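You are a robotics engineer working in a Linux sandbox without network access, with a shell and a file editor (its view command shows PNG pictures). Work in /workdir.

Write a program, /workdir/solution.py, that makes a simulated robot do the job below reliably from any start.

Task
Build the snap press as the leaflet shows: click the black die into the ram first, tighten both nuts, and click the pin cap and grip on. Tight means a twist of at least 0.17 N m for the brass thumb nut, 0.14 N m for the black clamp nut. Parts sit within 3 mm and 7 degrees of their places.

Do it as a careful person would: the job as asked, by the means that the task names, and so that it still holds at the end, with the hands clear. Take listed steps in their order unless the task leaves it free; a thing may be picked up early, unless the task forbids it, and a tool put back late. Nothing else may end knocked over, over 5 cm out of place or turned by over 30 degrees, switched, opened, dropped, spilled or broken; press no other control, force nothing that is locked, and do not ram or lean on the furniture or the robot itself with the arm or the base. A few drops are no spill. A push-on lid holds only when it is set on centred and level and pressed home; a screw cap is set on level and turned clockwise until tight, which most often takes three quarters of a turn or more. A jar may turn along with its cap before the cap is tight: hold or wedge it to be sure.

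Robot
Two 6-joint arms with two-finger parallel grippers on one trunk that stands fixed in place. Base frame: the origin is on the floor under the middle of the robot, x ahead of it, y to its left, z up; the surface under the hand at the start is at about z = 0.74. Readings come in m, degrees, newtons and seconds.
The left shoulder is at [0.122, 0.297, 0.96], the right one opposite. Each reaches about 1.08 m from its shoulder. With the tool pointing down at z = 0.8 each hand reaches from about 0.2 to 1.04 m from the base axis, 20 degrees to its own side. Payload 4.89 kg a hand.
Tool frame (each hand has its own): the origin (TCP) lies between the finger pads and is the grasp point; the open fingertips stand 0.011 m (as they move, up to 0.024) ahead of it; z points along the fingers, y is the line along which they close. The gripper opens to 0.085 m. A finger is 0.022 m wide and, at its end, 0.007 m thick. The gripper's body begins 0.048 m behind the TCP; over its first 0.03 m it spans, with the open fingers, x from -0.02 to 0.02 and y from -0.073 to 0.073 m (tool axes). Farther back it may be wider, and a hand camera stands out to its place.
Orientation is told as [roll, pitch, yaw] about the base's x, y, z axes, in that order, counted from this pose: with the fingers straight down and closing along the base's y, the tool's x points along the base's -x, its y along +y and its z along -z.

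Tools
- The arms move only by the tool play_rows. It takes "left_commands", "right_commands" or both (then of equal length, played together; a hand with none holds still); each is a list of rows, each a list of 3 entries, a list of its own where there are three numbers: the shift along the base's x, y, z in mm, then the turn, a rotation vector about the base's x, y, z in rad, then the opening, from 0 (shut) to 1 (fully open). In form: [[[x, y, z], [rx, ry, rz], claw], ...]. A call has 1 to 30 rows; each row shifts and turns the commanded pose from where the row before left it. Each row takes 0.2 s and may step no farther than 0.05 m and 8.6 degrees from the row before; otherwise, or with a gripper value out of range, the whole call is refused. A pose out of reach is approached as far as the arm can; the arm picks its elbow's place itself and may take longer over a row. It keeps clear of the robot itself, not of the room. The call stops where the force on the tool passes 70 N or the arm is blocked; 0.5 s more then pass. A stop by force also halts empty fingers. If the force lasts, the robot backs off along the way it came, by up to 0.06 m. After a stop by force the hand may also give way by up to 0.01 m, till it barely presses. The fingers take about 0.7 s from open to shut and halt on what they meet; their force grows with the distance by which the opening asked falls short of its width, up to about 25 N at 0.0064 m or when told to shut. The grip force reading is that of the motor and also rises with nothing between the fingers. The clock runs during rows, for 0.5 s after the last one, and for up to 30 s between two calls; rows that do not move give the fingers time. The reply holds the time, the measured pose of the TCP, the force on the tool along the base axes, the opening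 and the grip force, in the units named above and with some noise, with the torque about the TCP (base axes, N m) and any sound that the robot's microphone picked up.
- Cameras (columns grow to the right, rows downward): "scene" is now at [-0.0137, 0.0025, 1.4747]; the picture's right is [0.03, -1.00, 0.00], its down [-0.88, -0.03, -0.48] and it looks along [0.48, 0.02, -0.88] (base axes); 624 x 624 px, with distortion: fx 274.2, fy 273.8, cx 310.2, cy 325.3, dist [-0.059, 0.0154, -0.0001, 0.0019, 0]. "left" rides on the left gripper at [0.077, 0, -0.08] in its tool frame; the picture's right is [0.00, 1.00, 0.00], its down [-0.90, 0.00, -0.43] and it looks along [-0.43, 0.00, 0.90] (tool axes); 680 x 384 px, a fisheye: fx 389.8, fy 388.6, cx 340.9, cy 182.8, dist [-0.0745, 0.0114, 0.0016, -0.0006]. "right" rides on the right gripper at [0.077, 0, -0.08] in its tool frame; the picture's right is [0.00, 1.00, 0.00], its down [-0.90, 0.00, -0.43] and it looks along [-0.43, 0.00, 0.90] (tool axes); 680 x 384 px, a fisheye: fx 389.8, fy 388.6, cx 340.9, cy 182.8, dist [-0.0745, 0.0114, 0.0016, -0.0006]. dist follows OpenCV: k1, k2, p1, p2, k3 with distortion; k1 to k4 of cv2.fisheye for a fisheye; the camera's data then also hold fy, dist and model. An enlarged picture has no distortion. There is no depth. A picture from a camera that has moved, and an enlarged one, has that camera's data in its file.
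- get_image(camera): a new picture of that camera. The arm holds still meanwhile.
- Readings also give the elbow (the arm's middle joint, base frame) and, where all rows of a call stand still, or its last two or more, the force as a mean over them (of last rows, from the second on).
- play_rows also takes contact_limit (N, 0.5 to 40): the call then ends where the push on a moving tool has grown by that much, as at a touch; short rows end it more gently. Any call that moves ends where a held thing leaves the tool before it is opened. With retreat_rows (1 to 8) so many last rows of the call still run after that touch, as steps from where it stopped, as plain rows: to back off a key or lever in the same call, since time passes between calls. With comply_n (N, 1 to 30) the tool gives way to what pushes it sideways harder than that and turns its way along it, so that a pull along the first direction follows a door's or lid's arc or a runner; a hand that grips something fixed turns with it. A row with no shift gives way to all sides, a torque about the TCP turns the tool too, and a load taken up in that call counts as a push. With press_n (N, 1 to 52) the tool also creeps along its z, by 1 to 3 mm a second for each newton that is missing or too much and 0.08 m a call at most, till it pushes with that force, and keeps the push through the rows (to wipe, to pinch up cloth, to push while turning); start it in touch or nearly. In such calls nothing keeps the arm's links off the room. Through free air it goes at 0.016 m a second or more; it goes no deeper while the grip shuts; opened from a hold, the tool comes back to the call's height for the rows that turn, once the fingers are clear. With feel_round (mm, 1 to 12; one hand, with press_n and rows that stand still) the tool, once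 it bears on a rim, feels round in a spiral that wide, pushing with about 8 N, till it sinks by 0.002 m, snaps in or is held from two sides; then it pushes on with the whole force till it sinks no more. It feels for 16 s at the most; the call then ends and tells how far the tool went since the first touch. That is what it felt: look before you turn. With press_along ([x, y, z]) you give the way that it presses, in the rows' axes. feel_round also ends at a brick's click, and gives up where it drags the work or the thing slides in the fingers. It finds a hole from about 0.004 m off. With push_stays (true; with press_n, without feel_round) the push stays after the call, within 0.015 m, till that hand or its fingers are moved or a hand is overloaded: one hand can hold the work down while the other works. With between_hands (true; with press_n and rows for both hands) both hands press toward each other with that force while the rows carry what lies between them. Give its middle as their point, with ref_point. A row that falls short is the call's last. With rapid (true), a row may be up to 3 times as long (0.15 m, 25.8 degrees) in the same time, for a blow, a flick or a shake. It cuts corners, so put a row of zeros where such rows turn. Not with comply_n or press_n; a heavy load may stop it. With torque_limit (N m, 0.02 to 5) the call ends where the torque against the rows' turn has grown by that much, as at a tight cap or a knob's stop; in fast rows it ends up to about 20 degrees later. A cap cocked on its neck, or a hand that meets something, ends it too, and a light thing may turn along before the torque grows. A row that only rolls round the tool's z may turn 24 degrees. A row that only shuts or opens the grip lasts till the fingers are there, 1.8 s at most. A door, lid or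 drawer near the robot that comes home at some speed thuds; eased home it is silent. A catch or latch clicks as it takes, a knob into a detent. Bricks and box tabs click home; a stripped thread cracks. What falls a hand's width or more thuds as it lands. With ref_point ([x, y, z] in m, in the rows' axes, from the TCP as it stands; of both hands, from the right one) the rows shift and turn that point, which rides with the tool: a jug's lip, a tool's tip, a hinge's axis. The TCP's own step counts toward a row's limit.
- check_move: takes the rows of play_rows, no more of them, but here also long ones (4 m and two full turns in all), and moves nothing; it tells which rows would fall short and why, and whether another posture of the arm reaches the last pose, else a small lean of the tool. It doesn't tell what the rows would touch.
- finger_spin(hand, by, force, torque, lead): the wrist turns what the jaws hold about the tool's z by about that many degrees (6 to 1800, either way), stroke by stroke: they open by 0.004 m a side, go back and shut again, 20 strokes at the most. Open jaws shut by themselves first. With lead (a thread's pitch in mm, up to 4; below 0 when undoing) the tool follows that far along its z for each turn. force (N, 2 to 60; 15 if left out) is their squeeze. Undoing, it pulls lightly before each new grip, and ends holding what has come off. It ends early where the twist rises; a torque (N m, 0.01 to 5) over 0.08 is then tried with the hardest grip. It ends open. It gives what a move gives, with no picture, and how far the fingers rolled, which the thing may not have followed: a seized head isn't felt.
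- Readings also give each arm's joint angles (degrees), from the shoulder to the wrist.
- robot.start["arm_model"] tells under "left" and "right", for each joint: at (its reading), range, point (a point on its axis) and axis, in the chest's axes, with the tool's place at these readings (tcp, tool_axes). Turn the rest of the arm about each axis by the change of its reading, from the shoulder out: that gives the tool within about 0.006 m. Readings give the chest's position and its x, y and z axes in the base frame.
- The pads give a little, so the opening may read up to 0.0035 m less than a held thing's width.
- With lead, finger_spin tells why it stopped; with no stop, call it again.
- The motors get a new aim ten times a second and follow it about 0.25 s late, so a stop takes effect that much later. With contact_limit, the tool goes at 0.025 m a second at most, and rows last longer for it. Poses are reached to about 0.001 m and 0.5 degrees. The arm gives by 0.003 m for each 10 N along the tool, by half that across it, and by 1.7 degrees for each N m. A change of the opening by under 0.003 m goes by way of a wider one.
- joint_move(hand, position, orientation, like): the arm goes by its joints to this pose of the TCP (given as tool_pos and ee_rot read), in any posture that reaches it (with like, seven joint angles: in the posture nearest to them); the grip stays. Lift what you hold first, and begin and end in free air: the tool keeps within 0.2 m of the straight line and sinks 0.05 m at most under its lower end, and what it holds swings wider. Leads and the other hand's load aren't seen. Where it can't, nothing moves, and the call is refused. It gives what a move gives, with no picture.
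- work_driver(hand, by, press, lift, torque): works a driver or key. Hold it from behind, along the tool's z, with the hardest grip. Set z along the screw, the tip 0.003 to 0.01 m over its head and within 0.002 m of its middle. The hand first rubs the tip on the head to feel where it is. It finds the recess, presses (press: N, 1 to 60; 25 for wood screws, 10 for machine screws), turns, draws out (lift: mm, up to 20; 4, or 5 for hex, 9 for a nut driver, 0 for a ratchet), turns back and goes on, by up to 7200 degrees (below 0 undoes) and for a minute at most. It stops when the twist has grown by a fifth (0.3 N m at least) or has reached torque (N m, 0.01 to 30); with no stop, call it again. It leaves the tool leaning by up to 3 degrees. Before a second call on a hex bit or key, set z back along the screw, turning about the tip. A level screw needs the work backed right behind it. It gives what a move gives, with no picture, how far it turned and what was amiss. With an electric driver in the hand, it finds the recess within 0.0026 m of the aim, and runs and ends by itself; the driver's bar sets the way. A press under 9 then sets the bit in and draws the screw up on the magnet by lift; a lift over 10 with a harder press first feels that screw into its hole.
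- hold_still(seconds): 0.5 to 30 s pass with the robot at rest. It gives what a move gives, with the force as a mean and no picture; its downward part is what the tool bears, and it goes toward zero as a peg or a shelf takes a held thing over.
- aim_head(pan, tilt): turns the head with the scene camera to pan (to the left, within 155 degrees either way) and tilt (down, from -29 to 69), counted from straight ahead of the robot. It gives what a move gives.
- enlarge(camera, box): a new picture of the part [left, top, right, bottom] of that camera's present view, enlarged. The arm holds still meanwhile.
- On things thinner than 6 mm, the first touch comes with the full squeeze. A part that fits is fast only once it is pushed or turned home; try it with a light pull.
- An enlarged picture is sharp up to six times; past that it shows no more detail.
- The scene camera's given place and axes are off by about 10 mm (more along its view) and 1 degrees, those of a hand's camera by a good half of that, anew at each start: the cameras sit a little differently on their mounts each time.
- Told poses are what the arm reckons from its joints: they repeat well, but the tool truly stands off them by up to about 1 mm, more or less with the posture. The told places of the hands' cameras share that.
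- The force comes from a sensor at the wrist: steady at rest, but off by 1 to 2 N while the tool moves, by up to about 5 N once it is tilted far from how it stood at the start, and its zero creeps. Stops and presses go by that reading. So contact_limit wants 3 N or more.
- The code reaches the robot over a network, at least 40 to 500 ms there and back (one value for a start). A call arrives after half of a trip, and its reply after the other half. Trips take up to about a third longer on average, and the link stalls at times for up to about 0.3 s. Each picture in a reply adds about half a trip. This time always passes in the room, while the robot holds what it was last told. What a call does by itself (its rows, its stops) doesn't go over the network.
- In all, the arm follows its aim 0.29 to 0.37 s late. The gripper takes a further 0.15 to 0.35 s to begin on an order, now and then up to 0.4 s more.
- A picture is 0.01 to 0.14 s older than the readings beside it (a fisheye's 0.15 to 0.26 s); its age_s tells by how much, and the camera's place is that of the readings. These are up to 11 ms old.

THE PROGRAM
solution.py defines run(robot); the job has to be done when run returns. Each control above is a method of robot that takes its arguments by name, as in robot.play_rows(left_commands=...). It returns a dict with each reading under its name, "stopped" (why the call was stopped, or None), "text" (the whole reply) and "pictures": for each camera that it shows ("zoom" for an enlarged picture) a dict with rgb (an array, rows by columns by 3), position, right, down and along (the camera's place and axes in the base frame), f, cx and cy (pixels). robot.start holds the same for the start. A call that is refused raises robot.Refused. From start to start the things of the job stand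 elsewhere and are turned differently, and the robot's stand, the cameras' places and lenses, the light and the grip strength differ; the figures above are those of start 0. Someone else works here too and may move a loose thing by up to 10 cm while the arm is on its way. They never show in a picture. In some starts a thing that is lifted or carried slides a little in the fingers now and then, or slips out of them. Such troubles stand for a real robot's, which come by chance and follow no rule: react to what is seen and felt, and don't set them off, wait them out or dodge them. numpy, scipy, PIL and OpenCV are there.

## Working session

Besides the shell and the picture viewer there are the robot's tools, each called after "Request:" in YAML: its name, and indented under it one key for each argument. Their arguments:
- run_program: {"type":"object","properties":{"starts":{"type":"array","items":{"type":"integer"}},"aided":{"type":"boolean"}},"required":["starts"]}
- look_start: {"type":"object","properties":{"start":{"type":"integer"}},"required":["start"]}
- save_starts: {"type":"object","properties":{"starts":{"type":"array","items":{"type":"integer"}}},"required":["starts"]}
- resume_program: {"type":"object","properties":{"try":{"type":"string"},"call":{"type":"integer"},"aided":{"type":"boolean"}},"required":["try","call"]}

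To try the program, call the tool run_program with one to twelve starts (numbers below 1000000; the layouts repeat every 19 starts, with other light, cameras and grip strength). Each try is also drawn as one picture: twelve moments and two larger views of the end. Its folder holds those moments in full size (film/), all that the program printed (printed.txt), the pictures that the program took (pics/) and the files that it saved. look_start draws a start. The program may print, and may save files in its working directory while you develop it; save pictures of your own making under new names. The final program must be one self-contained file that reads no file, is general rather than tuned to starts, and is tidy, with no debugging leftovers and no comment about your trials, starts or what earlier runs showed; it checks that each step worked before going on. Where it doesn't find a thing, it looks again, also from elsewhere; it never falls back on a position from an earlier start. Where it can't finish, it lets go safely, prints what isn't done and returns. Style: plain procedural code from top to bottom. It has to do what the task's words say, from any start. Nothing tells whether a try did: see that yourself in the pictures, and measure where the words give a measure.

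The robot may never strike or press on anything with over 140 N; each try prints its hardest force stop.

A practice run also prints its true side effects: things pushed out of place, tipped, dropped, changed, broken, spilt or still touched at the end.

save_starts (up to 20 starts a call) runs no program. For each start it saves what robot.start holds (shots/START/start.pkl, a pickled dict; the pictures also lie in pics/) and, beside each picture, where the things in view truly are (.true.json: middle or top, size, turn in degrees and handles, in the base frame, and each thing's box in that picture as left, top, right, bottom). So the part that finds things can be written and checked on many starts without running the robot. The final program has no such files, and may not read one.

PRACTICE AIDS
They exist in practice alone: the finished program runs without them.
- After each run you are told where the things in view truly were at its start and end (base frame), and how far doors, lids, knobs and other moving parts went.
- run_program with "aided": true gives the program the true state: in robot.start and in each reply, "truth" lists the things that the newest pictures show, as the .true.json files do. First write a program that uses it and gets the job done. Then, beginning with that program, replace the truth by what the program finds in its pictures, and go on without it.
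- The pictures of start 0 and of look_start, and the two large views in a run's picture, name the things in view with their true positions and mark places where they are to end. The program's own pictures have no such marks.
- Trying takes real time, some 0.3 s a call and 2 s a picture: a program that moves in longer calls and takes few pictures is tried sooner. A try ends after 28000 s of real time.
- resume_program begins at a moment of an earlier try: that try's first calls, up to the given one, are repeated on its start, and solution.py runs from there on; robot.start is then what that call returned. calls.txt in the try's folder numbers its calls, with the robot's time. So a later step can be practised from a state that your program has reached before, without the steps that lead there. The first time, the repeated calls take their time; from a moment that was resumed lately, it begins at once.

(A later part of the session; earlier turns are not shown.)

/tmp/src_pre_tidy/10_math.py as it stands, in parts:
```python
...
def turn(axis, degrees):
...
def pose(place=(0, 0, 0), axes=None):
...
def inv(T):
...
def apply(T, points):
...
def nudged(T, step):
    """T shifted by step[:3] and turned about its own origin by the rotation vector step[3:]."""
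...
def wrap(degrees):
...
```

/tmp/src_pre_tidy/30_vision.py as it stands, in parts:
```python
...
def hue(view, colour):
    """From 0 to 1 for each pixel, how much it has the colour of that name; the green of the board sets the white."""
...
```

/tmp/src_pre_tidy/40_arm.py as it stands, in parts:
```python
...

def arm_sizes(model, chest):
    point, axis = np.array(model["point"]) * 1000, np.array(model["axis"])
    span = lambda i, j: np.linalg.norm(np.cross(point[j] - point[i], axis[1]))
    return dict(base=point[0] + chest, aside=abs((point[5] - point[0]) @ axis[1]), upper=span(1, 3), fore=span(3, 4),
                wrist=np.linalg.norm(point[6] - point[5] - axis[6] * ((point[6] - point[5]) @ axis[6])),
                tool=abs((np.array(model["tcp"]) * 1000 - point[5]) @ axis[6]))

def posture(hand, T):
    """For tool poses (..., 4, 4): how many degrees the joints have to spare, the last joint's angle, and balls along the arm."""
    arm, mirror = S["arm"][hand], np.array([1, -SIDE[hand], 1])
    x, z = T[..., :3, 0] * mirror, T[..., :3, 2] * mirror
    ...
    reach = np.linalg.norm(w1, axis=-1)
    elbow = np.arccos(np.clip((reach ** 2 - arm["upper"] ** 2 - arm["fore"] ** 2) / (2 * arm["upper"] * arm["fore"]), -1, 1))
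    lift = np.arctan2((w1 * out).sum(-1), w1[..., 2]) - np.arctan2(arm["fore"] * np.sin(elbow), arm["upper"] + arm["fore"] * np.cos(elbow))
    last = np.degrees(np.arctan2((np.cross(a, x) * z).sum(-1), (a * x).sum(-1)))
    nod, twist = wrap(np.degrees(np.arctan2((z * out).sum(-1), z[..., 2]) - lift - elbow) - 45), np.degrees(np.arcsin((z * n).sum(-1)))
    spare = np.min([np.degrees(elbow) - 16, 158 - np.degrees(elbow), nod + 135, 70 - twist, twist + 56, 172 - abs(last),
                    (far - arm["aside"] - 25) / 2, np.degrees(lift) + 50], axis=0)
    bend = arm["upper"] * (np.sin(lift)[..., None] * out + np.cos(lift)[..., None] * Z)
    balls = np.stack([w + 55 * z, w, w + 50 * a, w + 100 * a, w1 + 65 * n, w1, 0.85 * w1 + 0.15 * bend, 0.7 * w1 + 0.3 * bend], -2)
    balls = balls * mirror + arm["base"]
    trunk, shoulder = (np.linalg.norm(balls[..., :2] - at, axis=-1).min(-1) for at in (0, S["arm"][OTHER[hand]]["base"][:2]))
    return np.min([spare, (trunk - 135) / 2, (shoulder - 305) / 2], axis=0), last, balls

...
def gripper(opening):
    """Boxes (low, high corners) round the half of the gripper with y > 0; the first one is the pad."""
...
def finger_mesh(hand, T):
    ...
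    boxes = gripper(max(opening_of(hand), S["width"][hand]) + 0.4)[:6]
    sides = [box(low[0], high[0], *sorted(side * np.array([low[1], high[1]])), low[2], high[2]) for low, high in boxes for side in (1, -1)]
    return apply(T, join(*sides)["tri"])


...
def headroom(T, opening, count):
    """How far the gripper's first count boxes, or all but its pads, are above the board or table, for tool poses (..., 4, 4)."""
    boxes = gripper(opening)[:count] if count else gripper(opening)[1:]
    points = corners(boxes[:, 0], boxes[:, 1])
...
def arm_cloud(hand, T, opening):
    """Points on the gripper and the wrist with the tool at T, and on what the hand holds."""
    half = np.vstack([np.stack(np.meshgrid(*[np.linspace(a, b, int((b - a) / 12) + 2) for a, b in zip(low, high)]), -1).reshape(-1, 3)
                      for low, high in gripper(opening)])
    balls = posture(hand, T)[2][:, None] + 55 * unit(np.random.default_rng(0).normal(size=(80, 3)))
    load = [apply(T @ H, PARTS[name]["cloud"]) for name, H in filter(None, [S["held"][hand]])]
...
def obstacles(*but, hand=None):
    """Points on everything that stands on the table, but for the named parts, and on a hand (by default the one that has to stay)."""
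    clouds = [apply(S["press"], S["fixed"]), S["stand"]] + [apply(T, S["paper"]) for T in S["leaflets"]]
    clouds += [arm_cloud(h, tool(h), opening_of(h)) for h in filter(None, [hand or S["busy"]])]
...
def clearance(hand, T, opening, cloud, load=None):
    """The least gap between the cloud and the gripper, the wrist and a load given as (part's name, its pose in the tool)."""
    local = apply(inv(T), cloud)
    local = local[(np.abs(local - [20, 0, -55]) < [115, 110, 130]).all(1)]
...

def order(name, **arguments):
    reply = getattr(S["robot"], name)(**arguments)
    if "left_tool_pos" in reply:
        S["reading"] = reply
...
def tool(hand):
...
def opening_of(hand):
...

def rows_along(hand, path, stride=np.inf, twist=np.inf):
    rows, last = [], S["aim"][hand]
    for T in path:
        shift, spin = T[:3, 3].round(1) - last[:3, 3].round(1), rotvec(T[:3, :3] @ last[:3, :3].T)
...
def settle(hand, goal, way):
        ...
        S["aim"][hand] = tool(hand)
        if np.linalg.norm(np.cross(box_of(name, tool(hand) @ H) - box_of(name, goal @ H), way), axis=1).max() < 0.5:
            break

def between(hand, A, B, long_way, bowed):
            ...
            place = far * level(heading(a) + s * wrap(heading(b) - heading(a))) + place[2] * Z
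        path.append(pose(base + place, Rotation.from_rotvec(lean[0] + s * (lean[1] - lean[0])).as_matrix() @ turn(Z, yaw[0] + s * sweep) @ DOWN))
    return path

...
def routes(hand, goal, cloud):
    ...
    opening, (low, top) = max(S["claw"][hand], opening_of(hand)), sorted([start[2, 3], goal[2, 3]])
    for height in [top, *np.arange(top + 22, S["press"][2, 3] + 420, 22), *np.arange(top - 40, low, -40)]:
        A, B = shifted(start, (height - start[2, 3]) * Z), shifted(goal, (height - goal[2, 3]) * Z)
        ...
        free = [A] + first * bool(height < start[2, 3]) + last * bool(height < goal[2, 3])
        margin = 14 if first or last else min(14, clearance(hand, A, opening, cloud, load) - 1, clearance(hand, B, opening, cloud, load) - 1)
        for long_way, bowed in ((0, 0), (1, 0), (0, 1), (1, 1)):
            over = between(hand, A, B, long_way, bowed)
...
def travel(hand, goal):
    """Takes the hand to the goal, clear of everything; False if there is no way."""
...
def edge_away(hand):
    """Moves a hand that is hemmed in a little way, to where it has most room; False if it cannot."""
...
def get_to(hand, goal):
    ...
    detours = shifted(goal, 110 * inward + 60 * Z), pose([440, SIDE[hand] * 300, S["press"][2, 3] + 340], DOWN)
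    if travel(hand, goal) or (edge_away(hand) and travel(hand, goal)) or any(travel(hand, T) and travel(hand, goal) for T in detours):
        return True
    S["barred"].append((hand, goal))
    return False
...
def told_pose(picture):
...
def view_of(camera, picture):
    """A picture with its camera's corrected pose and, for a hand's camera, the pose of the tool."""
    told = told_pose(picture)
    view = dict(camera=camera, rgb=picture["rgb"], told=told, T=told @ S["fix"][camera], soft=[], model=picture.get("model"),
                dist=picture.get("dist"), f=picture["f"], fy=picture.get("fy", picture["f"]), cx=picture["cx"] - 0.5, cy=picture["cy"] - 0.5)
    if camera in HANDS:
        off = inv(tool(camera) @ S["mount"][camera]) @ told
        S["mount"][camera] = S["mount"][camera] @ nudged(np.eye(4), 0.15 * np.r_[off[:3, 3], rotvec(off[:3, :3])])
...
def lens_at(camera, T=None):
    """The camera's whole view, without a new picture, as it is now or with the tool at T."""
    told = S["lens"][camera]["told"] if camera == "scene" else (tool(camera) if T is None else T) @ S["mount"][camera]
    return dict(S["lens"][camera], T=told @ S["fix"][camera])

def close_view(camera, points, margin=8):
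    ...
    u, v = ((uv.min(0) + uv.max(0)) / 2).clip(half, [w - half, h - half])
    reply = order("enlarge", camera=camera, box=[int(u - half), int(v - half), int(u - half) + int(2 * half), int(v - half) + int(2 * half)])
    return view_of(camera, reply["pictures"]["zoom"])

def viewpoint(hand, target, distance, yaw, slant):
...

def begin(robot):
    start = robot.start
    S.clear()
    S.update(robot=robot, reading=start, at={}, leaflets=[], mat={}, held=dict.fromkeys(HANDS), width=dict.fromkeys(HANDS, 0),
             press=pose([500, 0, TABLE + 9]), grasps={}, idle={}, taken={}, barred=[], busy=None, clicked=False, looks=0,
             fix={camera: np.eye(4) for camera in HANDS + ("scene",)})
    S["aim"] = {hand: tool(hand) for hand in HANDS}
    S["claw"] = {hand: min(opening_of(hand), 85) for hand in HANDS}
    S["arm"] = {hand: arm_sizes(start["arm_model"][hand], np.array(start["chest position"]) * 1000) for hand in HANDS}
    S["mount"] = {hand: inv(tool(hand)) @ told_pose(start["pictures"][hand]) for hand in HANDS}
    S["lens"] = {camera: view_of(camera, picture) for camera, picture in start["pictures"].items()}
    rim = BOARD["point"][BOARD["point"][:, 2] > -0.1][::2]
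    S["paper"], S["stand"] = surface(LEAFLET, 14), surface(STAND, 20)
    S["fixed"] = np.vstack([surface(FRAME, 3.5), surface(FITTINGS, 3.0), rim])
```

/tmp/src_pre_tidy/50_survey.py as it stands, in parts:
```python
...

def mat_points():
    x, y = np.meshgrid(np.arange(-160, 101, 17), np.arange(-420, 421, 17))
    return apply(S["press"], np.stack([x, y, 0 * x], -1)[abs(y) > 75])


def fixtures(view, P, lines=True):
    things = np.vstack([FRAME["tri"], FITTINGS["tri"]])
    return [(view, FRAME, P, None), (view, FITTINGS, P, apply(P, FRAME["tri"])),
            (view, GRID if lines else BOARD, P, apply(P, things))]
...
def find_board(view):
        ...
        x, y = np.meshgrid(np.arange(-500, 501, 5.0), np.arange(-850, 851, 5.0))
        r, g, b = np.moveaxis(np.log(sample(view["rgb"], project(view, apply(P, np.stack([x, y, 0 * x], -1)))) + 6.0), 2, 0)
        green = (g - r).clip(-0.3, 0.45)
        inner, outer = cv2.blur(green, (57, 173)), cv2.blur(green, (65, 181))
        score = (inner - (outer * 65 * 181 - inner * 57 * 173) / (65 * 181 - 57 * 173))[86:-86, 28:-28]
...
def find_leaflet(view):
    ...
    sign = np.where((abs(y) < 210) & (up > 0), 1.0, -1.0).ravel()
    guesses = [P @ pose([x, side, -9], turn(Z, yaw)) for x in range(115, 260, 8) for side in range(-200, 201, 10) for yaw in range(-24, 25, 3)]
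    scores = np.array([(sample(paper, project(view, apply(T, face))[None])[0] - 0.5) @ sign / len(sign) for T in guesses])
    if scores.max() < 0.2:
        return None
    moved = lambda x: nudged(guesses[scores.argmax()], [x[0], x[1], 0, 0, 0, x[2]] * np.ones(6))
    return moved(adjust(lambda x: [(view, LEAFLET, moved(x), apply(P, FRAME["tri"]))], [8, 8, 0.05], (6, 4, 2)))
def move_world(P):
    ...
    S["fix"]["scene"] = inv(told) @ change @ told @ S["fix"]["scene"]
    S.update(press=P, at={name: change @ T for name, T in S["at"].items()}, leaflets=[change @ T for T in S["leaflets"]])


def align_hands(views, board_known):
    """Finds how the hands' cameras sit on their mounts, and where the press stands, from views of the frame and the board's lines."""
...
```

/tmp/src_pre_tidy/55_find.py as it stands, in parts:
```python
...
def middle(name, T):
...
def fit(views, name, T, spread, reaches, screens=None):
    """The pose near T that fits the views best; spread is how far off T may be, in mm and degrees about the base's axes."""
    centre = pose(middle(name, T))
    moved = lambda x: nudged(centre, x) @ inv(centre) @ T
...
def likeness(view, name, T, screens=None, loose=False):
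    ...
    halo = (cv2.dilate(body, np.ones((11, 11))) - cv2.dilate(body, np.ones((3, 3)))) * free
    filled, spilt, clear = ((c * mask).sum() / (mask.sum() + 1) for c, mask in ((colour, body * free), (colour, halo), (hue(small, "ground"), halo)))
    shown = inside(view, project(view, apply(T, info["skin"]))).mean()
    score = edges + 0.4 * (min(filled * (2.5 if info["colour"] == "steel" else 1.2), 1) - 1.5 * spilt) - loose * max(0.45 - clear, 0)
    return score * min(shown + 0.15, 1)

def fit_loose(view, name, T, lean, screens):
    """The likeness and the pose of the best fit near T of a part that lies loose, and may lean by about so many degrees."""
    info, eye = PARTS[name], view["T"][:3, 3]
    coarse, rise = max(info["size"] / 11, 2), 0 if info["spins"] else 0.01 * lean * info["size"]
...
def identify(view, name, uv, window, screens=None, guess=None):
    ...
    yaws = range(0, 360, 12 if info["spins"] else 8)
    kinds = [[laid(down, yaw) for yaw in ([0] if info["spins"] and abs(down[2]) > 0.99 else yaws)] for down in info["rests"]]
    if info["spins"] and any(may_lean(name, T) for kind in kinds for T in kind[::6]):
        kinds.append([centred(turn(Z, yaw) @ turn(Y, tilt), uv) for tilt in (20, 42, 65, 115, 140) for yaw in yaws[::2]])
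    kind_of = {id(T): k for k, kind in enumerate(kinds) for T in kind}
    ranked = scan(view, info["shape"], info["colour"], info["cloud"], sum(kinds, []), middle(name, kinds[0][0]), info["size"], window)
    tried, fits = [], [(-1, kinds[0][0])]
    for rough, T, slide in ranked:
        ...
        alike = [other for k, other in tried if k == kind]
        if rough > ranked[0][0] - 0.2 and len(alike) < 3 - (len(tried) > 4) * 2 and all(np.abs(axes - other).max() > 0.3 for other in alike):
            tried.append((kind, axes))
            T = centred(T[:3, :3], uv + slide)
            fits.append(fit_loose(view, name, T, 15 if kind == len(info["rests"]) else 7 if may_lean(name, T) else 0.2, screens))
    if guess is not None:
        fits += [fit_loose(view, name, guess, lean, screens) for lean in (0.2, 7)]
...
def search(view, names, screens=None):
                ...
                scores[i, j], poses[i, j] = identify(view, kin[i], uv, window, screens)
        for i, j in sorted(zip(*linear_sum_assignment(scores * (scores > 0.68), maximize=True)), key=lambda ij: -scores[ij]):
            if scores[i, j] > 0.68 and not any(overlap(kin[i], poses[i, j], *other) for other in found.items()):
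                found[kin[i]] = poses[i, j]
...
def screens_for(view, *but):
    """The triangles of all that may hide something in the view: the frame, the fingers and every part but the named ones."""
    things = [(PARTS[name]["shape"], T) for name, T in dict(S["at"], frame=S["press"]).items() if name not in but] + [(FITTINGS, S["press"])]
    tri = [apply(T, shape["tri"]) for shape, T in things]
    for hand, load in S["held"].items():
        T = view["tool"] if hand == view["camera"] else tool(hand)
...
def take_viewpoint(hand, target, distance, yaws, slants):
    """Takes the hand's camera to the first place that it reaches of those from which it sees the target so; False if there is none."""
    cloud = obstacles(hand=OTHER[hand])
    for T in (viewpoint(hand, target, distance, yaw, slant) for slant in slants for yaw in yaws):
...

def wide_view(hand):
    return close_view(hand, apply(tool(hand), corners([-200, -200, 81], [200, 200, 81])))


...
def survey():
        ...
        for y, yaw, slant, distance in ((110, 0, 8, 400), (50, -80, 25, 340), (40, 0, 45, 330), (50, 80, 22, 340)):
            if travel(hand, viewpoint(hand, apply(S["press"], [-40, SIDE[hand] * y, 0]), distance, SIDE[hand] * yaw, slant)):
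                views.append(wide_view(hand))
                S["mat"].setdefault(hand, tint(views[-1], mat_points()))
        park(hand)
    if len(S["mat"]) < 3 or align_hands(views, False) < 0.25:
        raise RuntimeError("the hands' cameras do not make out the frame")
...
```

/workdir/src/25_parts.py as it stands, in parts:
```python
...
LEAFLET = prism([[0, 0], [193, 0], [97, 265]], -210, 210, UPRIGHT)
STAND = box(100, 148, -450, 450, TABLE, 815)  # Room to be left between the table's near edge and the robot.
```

View /workdir/runs/051_start226/film.png

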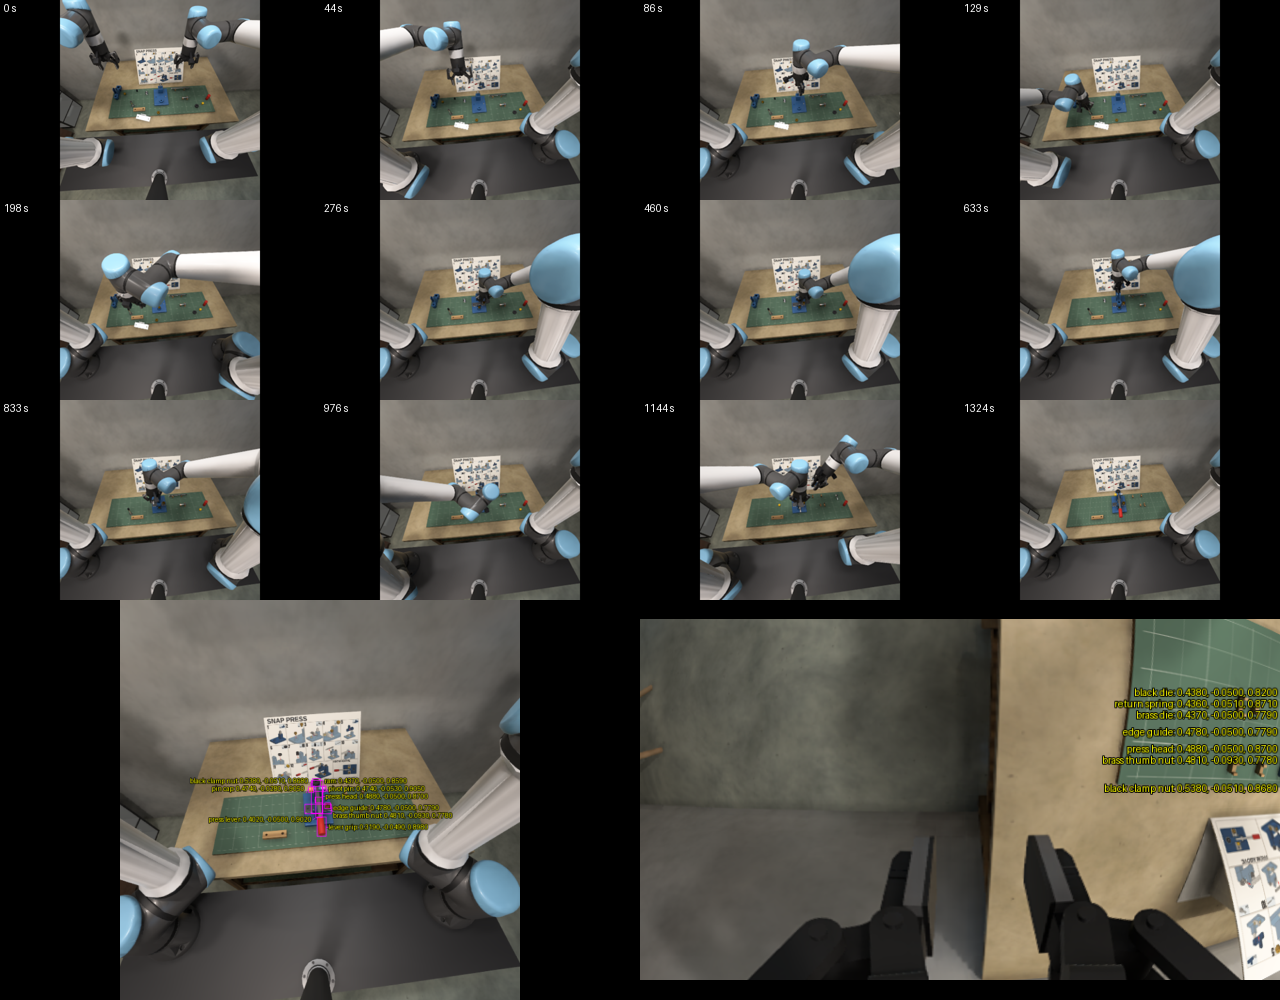

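```bash
cd /workdir && cat > /tmp/tidy2.py <<'EOF'
exec(open('/workdir/dev/ed.py').read())
sub('src/25_parts.py',"Room to be left between the table's near edge and the robot.","The front edge of the robot's own stand.")
f='src/40_arm.py'
sub(f,'''def arm_sizes(model, chest):
''','''def arm_sizes(model, chest):
    """The place of an arm's base and the lengths of its links."""
''')
sub(f,'''    return dict(base=point[0] + chest, aside=abs((point[5] - point[0]) @ axis[1]), upper=span(1, 3), fore=span(3, 4),
''','''    return dict(base=point[0] + chest, aside=abs((point[5] - point[0]) @ axis[1]), upper=span(1, 3), fore=span(3, 4),
''')
sub(f,'''    """For tool poses (..., 4, 4): how many degrees the joints have to spare, the last joint's angle, and balls along the arm."""
''','''    """For tool poses (..., 4, 4): the degrees the joints have to spare, the last one's angle, and balls on the arm."""
''')
sub(f,'''    elbow = np.arccos(np.clip((reach ** 2 - arm["upper"] ** 2 - arm["fore"] ** 2) / (2 * arm["upper"] * arm["fore"]), -1, 1))
    lift = np.arctan2((w1 * out).sum(-1), w1[..., 2]) - np.arctan2(arm["fore"] * np.sin(elbow), arm["upper"] + arm["fore"] * np.cos(elbow))
''','''    upper, fore = arm["upper"], arm["fore"]
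    elbow = np.arccos(np.clip((reach ** 2 - upper ** 2 - fore ** 2) / (2 * upper * fore), -1, 1))
    lift = np.arctan2((w1 * out).sum(-1), w1[..., 2]) - np.arctan2(fore * np.sin(elbow), upper + fore * np.cos(elbow))
''')
sub(f,'''    nod, twist = wrap(np.degrees(np.arctan2((z * out).sum(-1), z[..., 2]) - lift - elbow) - 45), np.degrees(np.arcsin((z * n).sum(-1)))
''','''    nod = wrap(np.degrees(np.arctan2((z * out).sum(-1), z[..., 2]) - lift - elbow) - 45)
    twist = np.degrees(np.arcsin((z * n).sum(-1)))
''')
sub(f,'''    bend = arm["upper"] * (np.sin(lift)[..., None] * out + np.cos(lift)[..., None] * Z)
    balls = np.stack([w + 55 * z, w, w + 50 * a, w + 100 * a, w1 + 65 * n, w1, 0.85 * w1 + 0.15 * bend, 0.7 * w1 + 0.3 * bend], -2)
    balls = balls * mirror + arm["base"]
    trunk, shoulder = (np.linalg.norm(balls[..., :2] - at, axis=-1).min(-1) for at in (0, S["arm"][OTHER[hand]]["base"][:2]))
''','''    bend = upper * (np.sin(lift)[..., None] * out + np.cos(lift)[..., None] * Z)
    balls = [w + 55 * z, w, w + 50 * a, w + 100 * a, w1 + 65 * n, w1, 0.85 * w1 + 0.15 * bend, 0.7 * w1 + 0.3 * bend]
    balls = np.stack(balls, -2) * mirror + arm["base"]
    trunk = np.linalg.norm(balls[..., :2], axis=-1).min(-1)
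    shoulder = np.linalg.norm(balls[..., :2] - S["arm"][OTHER[hand]]["base"][:2], axis=-1).min(-1)
''')
sub(f,'''    sides = [box(low[0], high[0], *sorted(side * np.array([low[1], high[1]])), low[2], high[2]) for low, high in boxes for side in (1, -1)]
''','''    sides = [box(low[0], high[0], *sorted(side * np.array([low[1], high[1]])), low[2], high[2])
             for low, high in boxes for side in (1, -1)]
''')
sub(f,'''    """How far the gripper's first count boxes, or all but its pads, are above the board or table, for tool poses (..., 4, 4)."""
''','''    """How far the gripper's first count boxes, or all but its pads, are above the floor, for poses (..., 4, 4)."""
''')
sub(f,'''    half = np.vstack([np.stack(np.meshgrid(*[np.linspace(a, b, int((b - a) / 12) + 2) for a, b in zip(low, high)]), -1).reshape(-1, 3)
                      for low, high in gripper(opening)])
''','''    ticks = [[np.linspace(a, b, int((b - a) / 12) + 2) for a, b in zip(low, high)] for low, high in gripper(opening)]
    half = np.vstack([np.stack(np.meshgrid(*axes), -1).reshape(-1, 3) for axes in ticks])
''')
sub(f,'''    """Points on everything that stands on the table, but for the named parts, and on a hand (by default the one that has to stay)."""
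''','''    """Points on all that stands on the table, but for the named parts, and on a hand (by default the busy one)."""
''')
sub(f,'''    """The least gap between the cloud and the gripper, the wrist and a load given as (part's name, its pose in the tool)."""
''','''    """The least gap between the cloud and the gripper, the wrist and a load (a part's name, its pose in the tool)."""
''')
sub(f,'''def order(name, **arguments):
''','''def order(name, **arguments):
    """Calls one of the robot's controls, and keeps its readings and what was last heard of a latch."""
''')
sub(f,'''def rows_along(hand, path, stride=np.inf, twist=np.inf):
''','''def rows_along(hand, path, stride=np.inf, twist=np.inf):
    """The rows that lead the tool through the poses, by steps of at most stride mm and twist degrees."""
''')
sub(f,'''        if np.linalg.norm(np.cross(box_of(name, tool(hand) @ H) - box_of(name, goal @ H), way), axis=1).max() < 0.5:
''','''        if np.linalg.norm(np.cross(box_of(name, tool(hand) @ H) - box_of(name, goal @ H), way), axis=1).max() < 0.5:
''')
sub(f,'''        path.append(pose(base + place, Rotation.from_rotvec(lean[0] + s * (lean[1] - lean[0])).as_matrix() @ turn(Z, yaw[0] + s * sweep) @ DOWN))
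''','''        tilt = Rotation.from_rotvec(lean[0] + s * (lean[1] - lean[0])).as_matrix()
        path.append(pose(base + place, tilt @ turn(Z, yaw[0] + s * sweep) @ DOWN))
''')
sub(f,'''    for height in [top, *np.arange(top + 22''','''    gap = lambda T, load=load: clearance(hand, T, opening, cloud, load)
    for height in [top, *np.arange(top + 22''')
sub(f,'''        margin = 14 if first or last else min(14, clearance(hand, A, opening, cloud, load) - 1, clearance(hand, B, opening, cloud, load) - 1)
''','''        margin = 14 if first or last else min(14, gap(A) - 1, gap(B) - 1)
''')
sub(f,'''            if all(clearance(hand, T, opening, cloud, load) >= max(margin, 3) for T in free + over) \\
                    and all(clearance(hand, T, opening, cloud) > 0.5 for T in first + last):
''','''            if all(gap(T) >= max(margin, 3) for T in free + over) and all(gap(T, None) > 0.5 for T in first + last):
''')
sub(f,'''    if travel(hand, goal) or (edge_away(hand) and travel(hand, goal)) or any(travel(hand, T) and travel(hand, goal) for T in detours):
        return True
''','''    if travel(hand, goal) or (edge_away(hand) and travel(hand, goal)):
        return True
    if any(travel(hand, T) and travel(hand, goal) for T in detours):
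        return True
''')
sub(f,'''    view = dict(camera=camera, rgb=picture["rgb"], told=told, T=told @ S["fix"][camera], soft=[], model=picture.get("model"),
                dist=picture.get("dist"), f=picture["f"], fy=picture.get("fy", picture["f"]), cx=picture["cx"] - 0.5, cy=picture["cy"] - 0.5)
''','''    view = dict(camera=camera, rgb=picture["rgb"], told=told, T=told @ S["fix"][camera], soft=[],
                model=picture.get("model"), dist=picture.get("dist"),
                f=picture["f"], fy=picture.get("fy", picture["f"]), cx=picture["cx"] - 0.5, cy=picture["cy"] - 0.5)
''')
sub(f,'''    told = S["lens"][camera]["told"] if camera == "scene" else (tool(camera) if T is None else T) @ S["mount"][camera]
''','''    told = S["lens"][camera]["told"] if camera == "scene" else (tool(camera) if T is None else T) @ S["mount"][camera]
''')
sub(f,'''    reply = order("enlarge", camera=camera, box=[int(u - half), int(v - half), int(u - half) + int(2 * half), int(v - half) + int(2 * half)])
''','''    left, top, size = int(u - half), int(v - half), int(2 * half)
    reply = order("enlarge", camera=camera, box=[left, top, left + size, top + size])
''')
swap('/workdir/'+f,'begin','''
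def begin(robot):
    """Sets up what is known before the first look."""
    start = robot.start
    S.clear()
    S.update(
        robot=robot,
        reading=start,                          # The newest reply with readings.
        press=pose([500, 0, TABLE + 9]),        # The pose of the frame's foot, which stands on the board.
        at={},                                  # The pose of each part that is not in a hand.
        leaflets=[],                            # The pose of the leaflet, if one is seen.
        held=dict.fromkeys(HANDS),              # What each hand holds: its name and its pose in the tool.
        width=dict.fromkeys(HANDS, 0),          # How wide that is between the pads.
        taken={},                               # The tool's pose at which it was picked up.
        busy=None,                              # The hand that has to keep hold of something at the frame.
        idle={},                                # The force that each hand last read in free air.
        clicked=False,                          # Whether the last latch heard was taking hold.
        barred=[],                              # Hands and goals to which no way was found.
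        looks=0,                                # How often a part was looked at from another side.
        grasps={},                              # The ways to hold each part.
        mat={},                                 # The colour of the board in each camera.
        fix={camera: np.eye(4) for camera in HANDS + ("scene",)})  # Each camera's true pose in its told one.
    S["aim"] = {hand: tool(hand) for hand in HANDS}
    S["claw"] = {hand: min(opening_of(hand), 85) for hand in HANDS}
    S["arm"] = {hand: arm_sizes(start["arm_model"][hand], np.array(start["chest position"]) * 1000) for hand in HANDS}
    S["mount"] = {hand: inv(tool(hand)) @ told_pose(start["pictures"][hand]) for hand in HANDS}
    S["lens"] = {camera: view_of(camera, picture) for camera, picture in start["pictures"].items()}
    rim = BOARD["point"][BOARD["point"][:, 2] > -0.1][::2]
    S["paper"], S["stand"] = surface(LEAFLET, 14), surface(STAND, 20)
    S["fixed"] = np.vstack([surface(FRAME, 3.5), surface(FITTINGS, 3.0), rim])
''')
f='src/50_survey.py'
sub(f,'''def mat_points():
''','''def mat_points():
    """Points on the board to both sides of the frame."""
''')
sub(f,'''def fixtures(view, P, lines=True):
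''','''def fixtures(view, P, lines=True):
    """The things that are fixed to the board, staged for adjust with the press at P."""
''')
sub(f,'''        r, g, b = np.moveaxis(np.log(sample(view["rgb"], project(view, apply(P, np.stack([x, y, 0 * x], -1)))) + 6.0), 2, 0)
        green = (g - r).clip(-0.3, 0.45)
''','''        rgb = np.log(sample(view["rgb"], project(view, apply(P, np.stack([x, y, 0 * x], -1)))) + 6.0)
        green = (rgb[..., 1] - rgb[..., 0]).clip(-0.3, 0.45)
''')
sub(f,'''    guesses = [P @ pose([x, side, -9], turn(Z, yaw)) for x in range(115, 260, 8) for side in range(-200, 201, 10) for yaw in range(-24, 25, 3)]
    scores = np.array([(sample(paper, project(view, apply(T, face))[None])[0] - 0.5) @ sign / len(sign) for T in guesses])
''','''    guesses = [P @ pose([x, side, -9], turn(Z, yaw))
               for x in range(115, 260, 8) for side in range(-200, 201, 10) for yaw in range(-24, 25, 3)]
    score = lambda T: (sample(paper, project(view, apply(T, face))[None])[0] - 0.5) @ sign / len(sign)
    scores = np.array([score(T) for T in guesses])
''')
sub(f,'''    S.update(press=P, at={name: change @ T for name, T in S["at"].items()}, leaflets=[change @ T for T in S["leaflets"]])
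''','''    S["press"], S["leaflets"] = P, [change @ T for T in S["leaflets"]]
    S["at"] = {name: change @ T for name, T in S["at"].items()}
''')
swap('/workdir/'+f,'align_hands','''
def align_hands(views):
    """Finds how the hands' cameras sit on their mounts and where the press stands; returns the worst view's support."""
    P, centre, fix = S["press"], apply(S["press"], [0, 0, 15]), dict(S["fix"])
    press = lambda x: nudged(P, np.r_[x[:3], 0, 0, x[3]])
    fixes = lambda x: {hand: nudged(fix[hand], x[4 + 6 * i:10 + 6 * i]) for i, hand in enumerate(HANDS)}
    fixed = lambda view, x: refixed(view, fixes(x)[view["camera"]])
    spread = np.array([20, 20, 5, 0.03] + [5, 5, 12, 0.012, 0.012, 0.012] * 2)
    seen = []
    for view in views:
        if inside(view, project(view, centre), 40):
            _, _, slide = scan(view, FRAME, "blue", S["fixed"][np.abs(S["fixed"][:, 1]) < 61], [P], centre, 60, 55)[0]
            seen.append((view, project(view, centre) + slide))
    misses = lambda x: [(project(fixed(view, x), apply(press(x), [0, 0, 15])) - uv) / 3 for view, uv in seen]
    x = least_squares(lambda x: np.concatenate([x / spread] + misses(x)), np.zeros(16), x_scale=spread, loss="soft_l1").x
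    for reaches, lines in (((10, 7, 5), False), ((5, 3, 2, 1.5, 1, 1), True)):
        staged = lambda x: [item for view in views for item in fixtures(fixed(view, x), press(x), lines)]
        x = adjust(staged, spread, reaches, x, 400)
    move_world(press(x))
    S["fix"].update(fixes(x))
    frame_and_lines = [fixtures(fixed(view, x), S["press"])[::2] for view in views]
    return min(np.concatenate([support(*item, 0.6) for item in items]).mean() for items in frame_and_lines)
''')
sub('src/50_survey.py','''    x = least_squares(lambda x: np.concatenate([x / spread] + misses(x)), np.zeros(16), x_scale=spread, loss="soft_l1").x
''','''    errors = lambda x: np.concatenate([x / spread] + misses(x))
    x = least_squares(errors, np.zeros(16), x_scale=spread, loss="soft_l1").x
''')
f='src/55_find.py'
sub(f,'align_hands(views, False)','align_hands(views)')
sub(f,'''    """The pose near T that fits the views best; spread is how far off T may be, in mm and degrees about the base's axes."""
''','''    """The pose near T that fits the views best; spread is how far off T may be, in mm and degrees (base axes)."""
''')
sub(f,'''    filled, spilt, clear = ((c * mask).sum() / (mask.sum() + 1) for c, mask in ((colour, body * free), (colour, halo), (hue(small, "ground"), halo)))
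''','''    share = lambda shade, mask: (shade * mask).sum() / (mask.sum() + 1)
    filled, spilt, clear = share(colour, body * free), share(colour, halo), share(hue(small, "ground"), halo)
''')
sub(f,'''    score = edges + 0.4 * (min(filled * (2.5 if info["colour"] == "steel" else 1.2), 1) - 1.5 * spilt) - loose * max(0.45 - clear, 0)
''','''    filled = min(filled * (2.5 if info["colour"] == "steel" else 1.2), 1)
    score = edges + 0.4 * (filled - 1.5 * spilt) - loose * max(0.45 - clear, 0)
''')
sub(f,'''    """The likeness and the pose of the best fit near T of a part that lies loose, and may lean by about so many degrees."""
''','''    """The likeness and the pose of the best fit near T of a loose part that may lean by about so many degrees."""
''')
sub(f,'''    kinds = [[laid(down, yaw) for yaw in ([0] if info["spins"] and abs(down[2]) > 0.99 else yaws)] for down in info["rests"]]
''','''    upright = lambda down: info["spins"] and abs(down[2]) > 0.99
    kinds = [[laid(down, yaw) for yaw in ([0] if upright(down) else yaws)] for down in info["rests"]]
''')
sub(f,'''        kinds.append([centred(turn(Z, yaw) @ turn(Y, tilt), uv) for tilt in (20, 42, 65, 115, 140) for yaw in yaws[::2]])
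''','''        tilts = 20, 42, 65, 115, 140
        kinds.append([centred(turn(Z, yaw) @ turn(Y, tilt), uv) for tilt in tilts for yaw in yaws[::2]])
''')
sub(f,'''    ranked = scan(view, info["shape"], info["colour"], info["cloud"], sum(kinds, []), middle(name, kinds[0][0]), info["size"], window)
''','''    poses, centre = sum(kinds, []), middle(name, kinds[0][0])
    ranked = scan(view, info["shape"], info["colour"], info["cloud"], poses, centre, info["size"], window)
''')
sub(f,'''        if rough > ranked[0][0] - 0.2 and len(alike) < 3 - (len(tried) > 4) * 2 and all(np.abs(axes - other).max() > 0.3 for other in alike):
''','''        novel = len(alike) < (1 if len(tried) > 4 else 3) and all(np.abs(axes - other).max() > 0.3 for other in alike)
        if novel and rough > ranked[0][0] - 0.2:
''')
sub(f,'''            fits.append(fit_loose(view, name, T, 15 if kind == len(info["rests"]) else 7 if may_lean(name, T) else 0.2, screens))
''','''            lean = 15 if kind == len(info["rests"]) else 7 if may_lean(name, T) else 0.2
            fits.append(fit_loose(view, name, T, lean, screens))
''')
sub(f,'''        for i, j in sorted(zip(*linear_sum_assignment(scores * (scores > 0.68), maximize=True)), key=lambda ij: -scores[ij]):
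''','''        pairs = zip(*linear_sum_assignment(scores * (scores > 0.68), maximize=True))
        for i, j in sorted(pairs, key=lambda ij: -scores[ij]):
''')
sub(f,'''    """The triangles of all that may hide something in the view: the frame, the fingers and every part but the named ones."""
    things = [(PARTS[name]["shape"], T) for name, T in dict(S["at"], frame=S["press"]).items() if name not in but] + [(FITTINGS, S["press"])]
    tri = [apply(T, shape["tri"]) for shape, T in things]
''','''    """The triangles of all that may hide something in the view: frame, fingers and every part but the named ones."""
    things = [(PARTS[name]["shape"], T) for name, T in dict(S["at"], frame=S["press"]).items() if name not in but]
    tri = [apply(T, shape["tri"]) for shape, T in things + [(FITTINGS, S["press"])]]
''')
sub(f,'''    """Takes the hand's camera to the first place that it reaches of those from which it sees the target so; False if there is none."""
''','''    """Takes the hand's camera to the first of these viewpoints that it can reach; False if there is none."""
''')
sub(f,'''def wide_view(hand):
''','''def wide_view(hand):
    """As much as the hand's camera takes in, without distortion."""
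''')
sub(f,'''            if travel(hand, viewpoint(hand, apply(S["press"], [-40, SIDE[hand] * y, 0]), distance, SIDE[hand] * yaw, slant)):
''','''            target = apply(S["press"], [-40, SIDE[hand] * y, 0])
            if travel(hand, viewpoint(hand, target, distance, SIDE[hand] * yaw, slant)):
''')
EOF
python3 /tmp/tidy2.py && awk 'length>120{print FILENAME":"FNR": "$0}' src/[0-5]*.py; tail -5 src/40_arm.py | cat -A | cut -c1-60; head -5 src/50_survey.py | cat -A | cut -c1-60
```

```text
src/40_arm.py:50:                      [[-20, min(g, 12), -50], [20, min(g + 48, 77), t - 55]], [[-20, 0, -96], [20, min(g + 58, 75), -48]],
src/40_arm.py:51:                      [[-38, 0, -150], [38, 38, -100]], [[-57, 0, -122], [-28, 18, -80]], [[38, 0, -130], [64, 10, -108]],
    S["mount"] = {hand: inv(tool(hand)) @ told_pose(start["p
    S["lens"] = {camera: view_of(camera, picture) for camera
    rim = BOARD["point"][BOARD["point"][:, 2] > -0.1][::2]$
    S["paper"], S["stand"] = surface(LEAFLET, 14), surface(S
    S["fixed"] = np.vstack([surface(FRAME, 3.5), surface(FIT
$
$
# ----------------------------------------------------------
$
def tint(view, points):$
```

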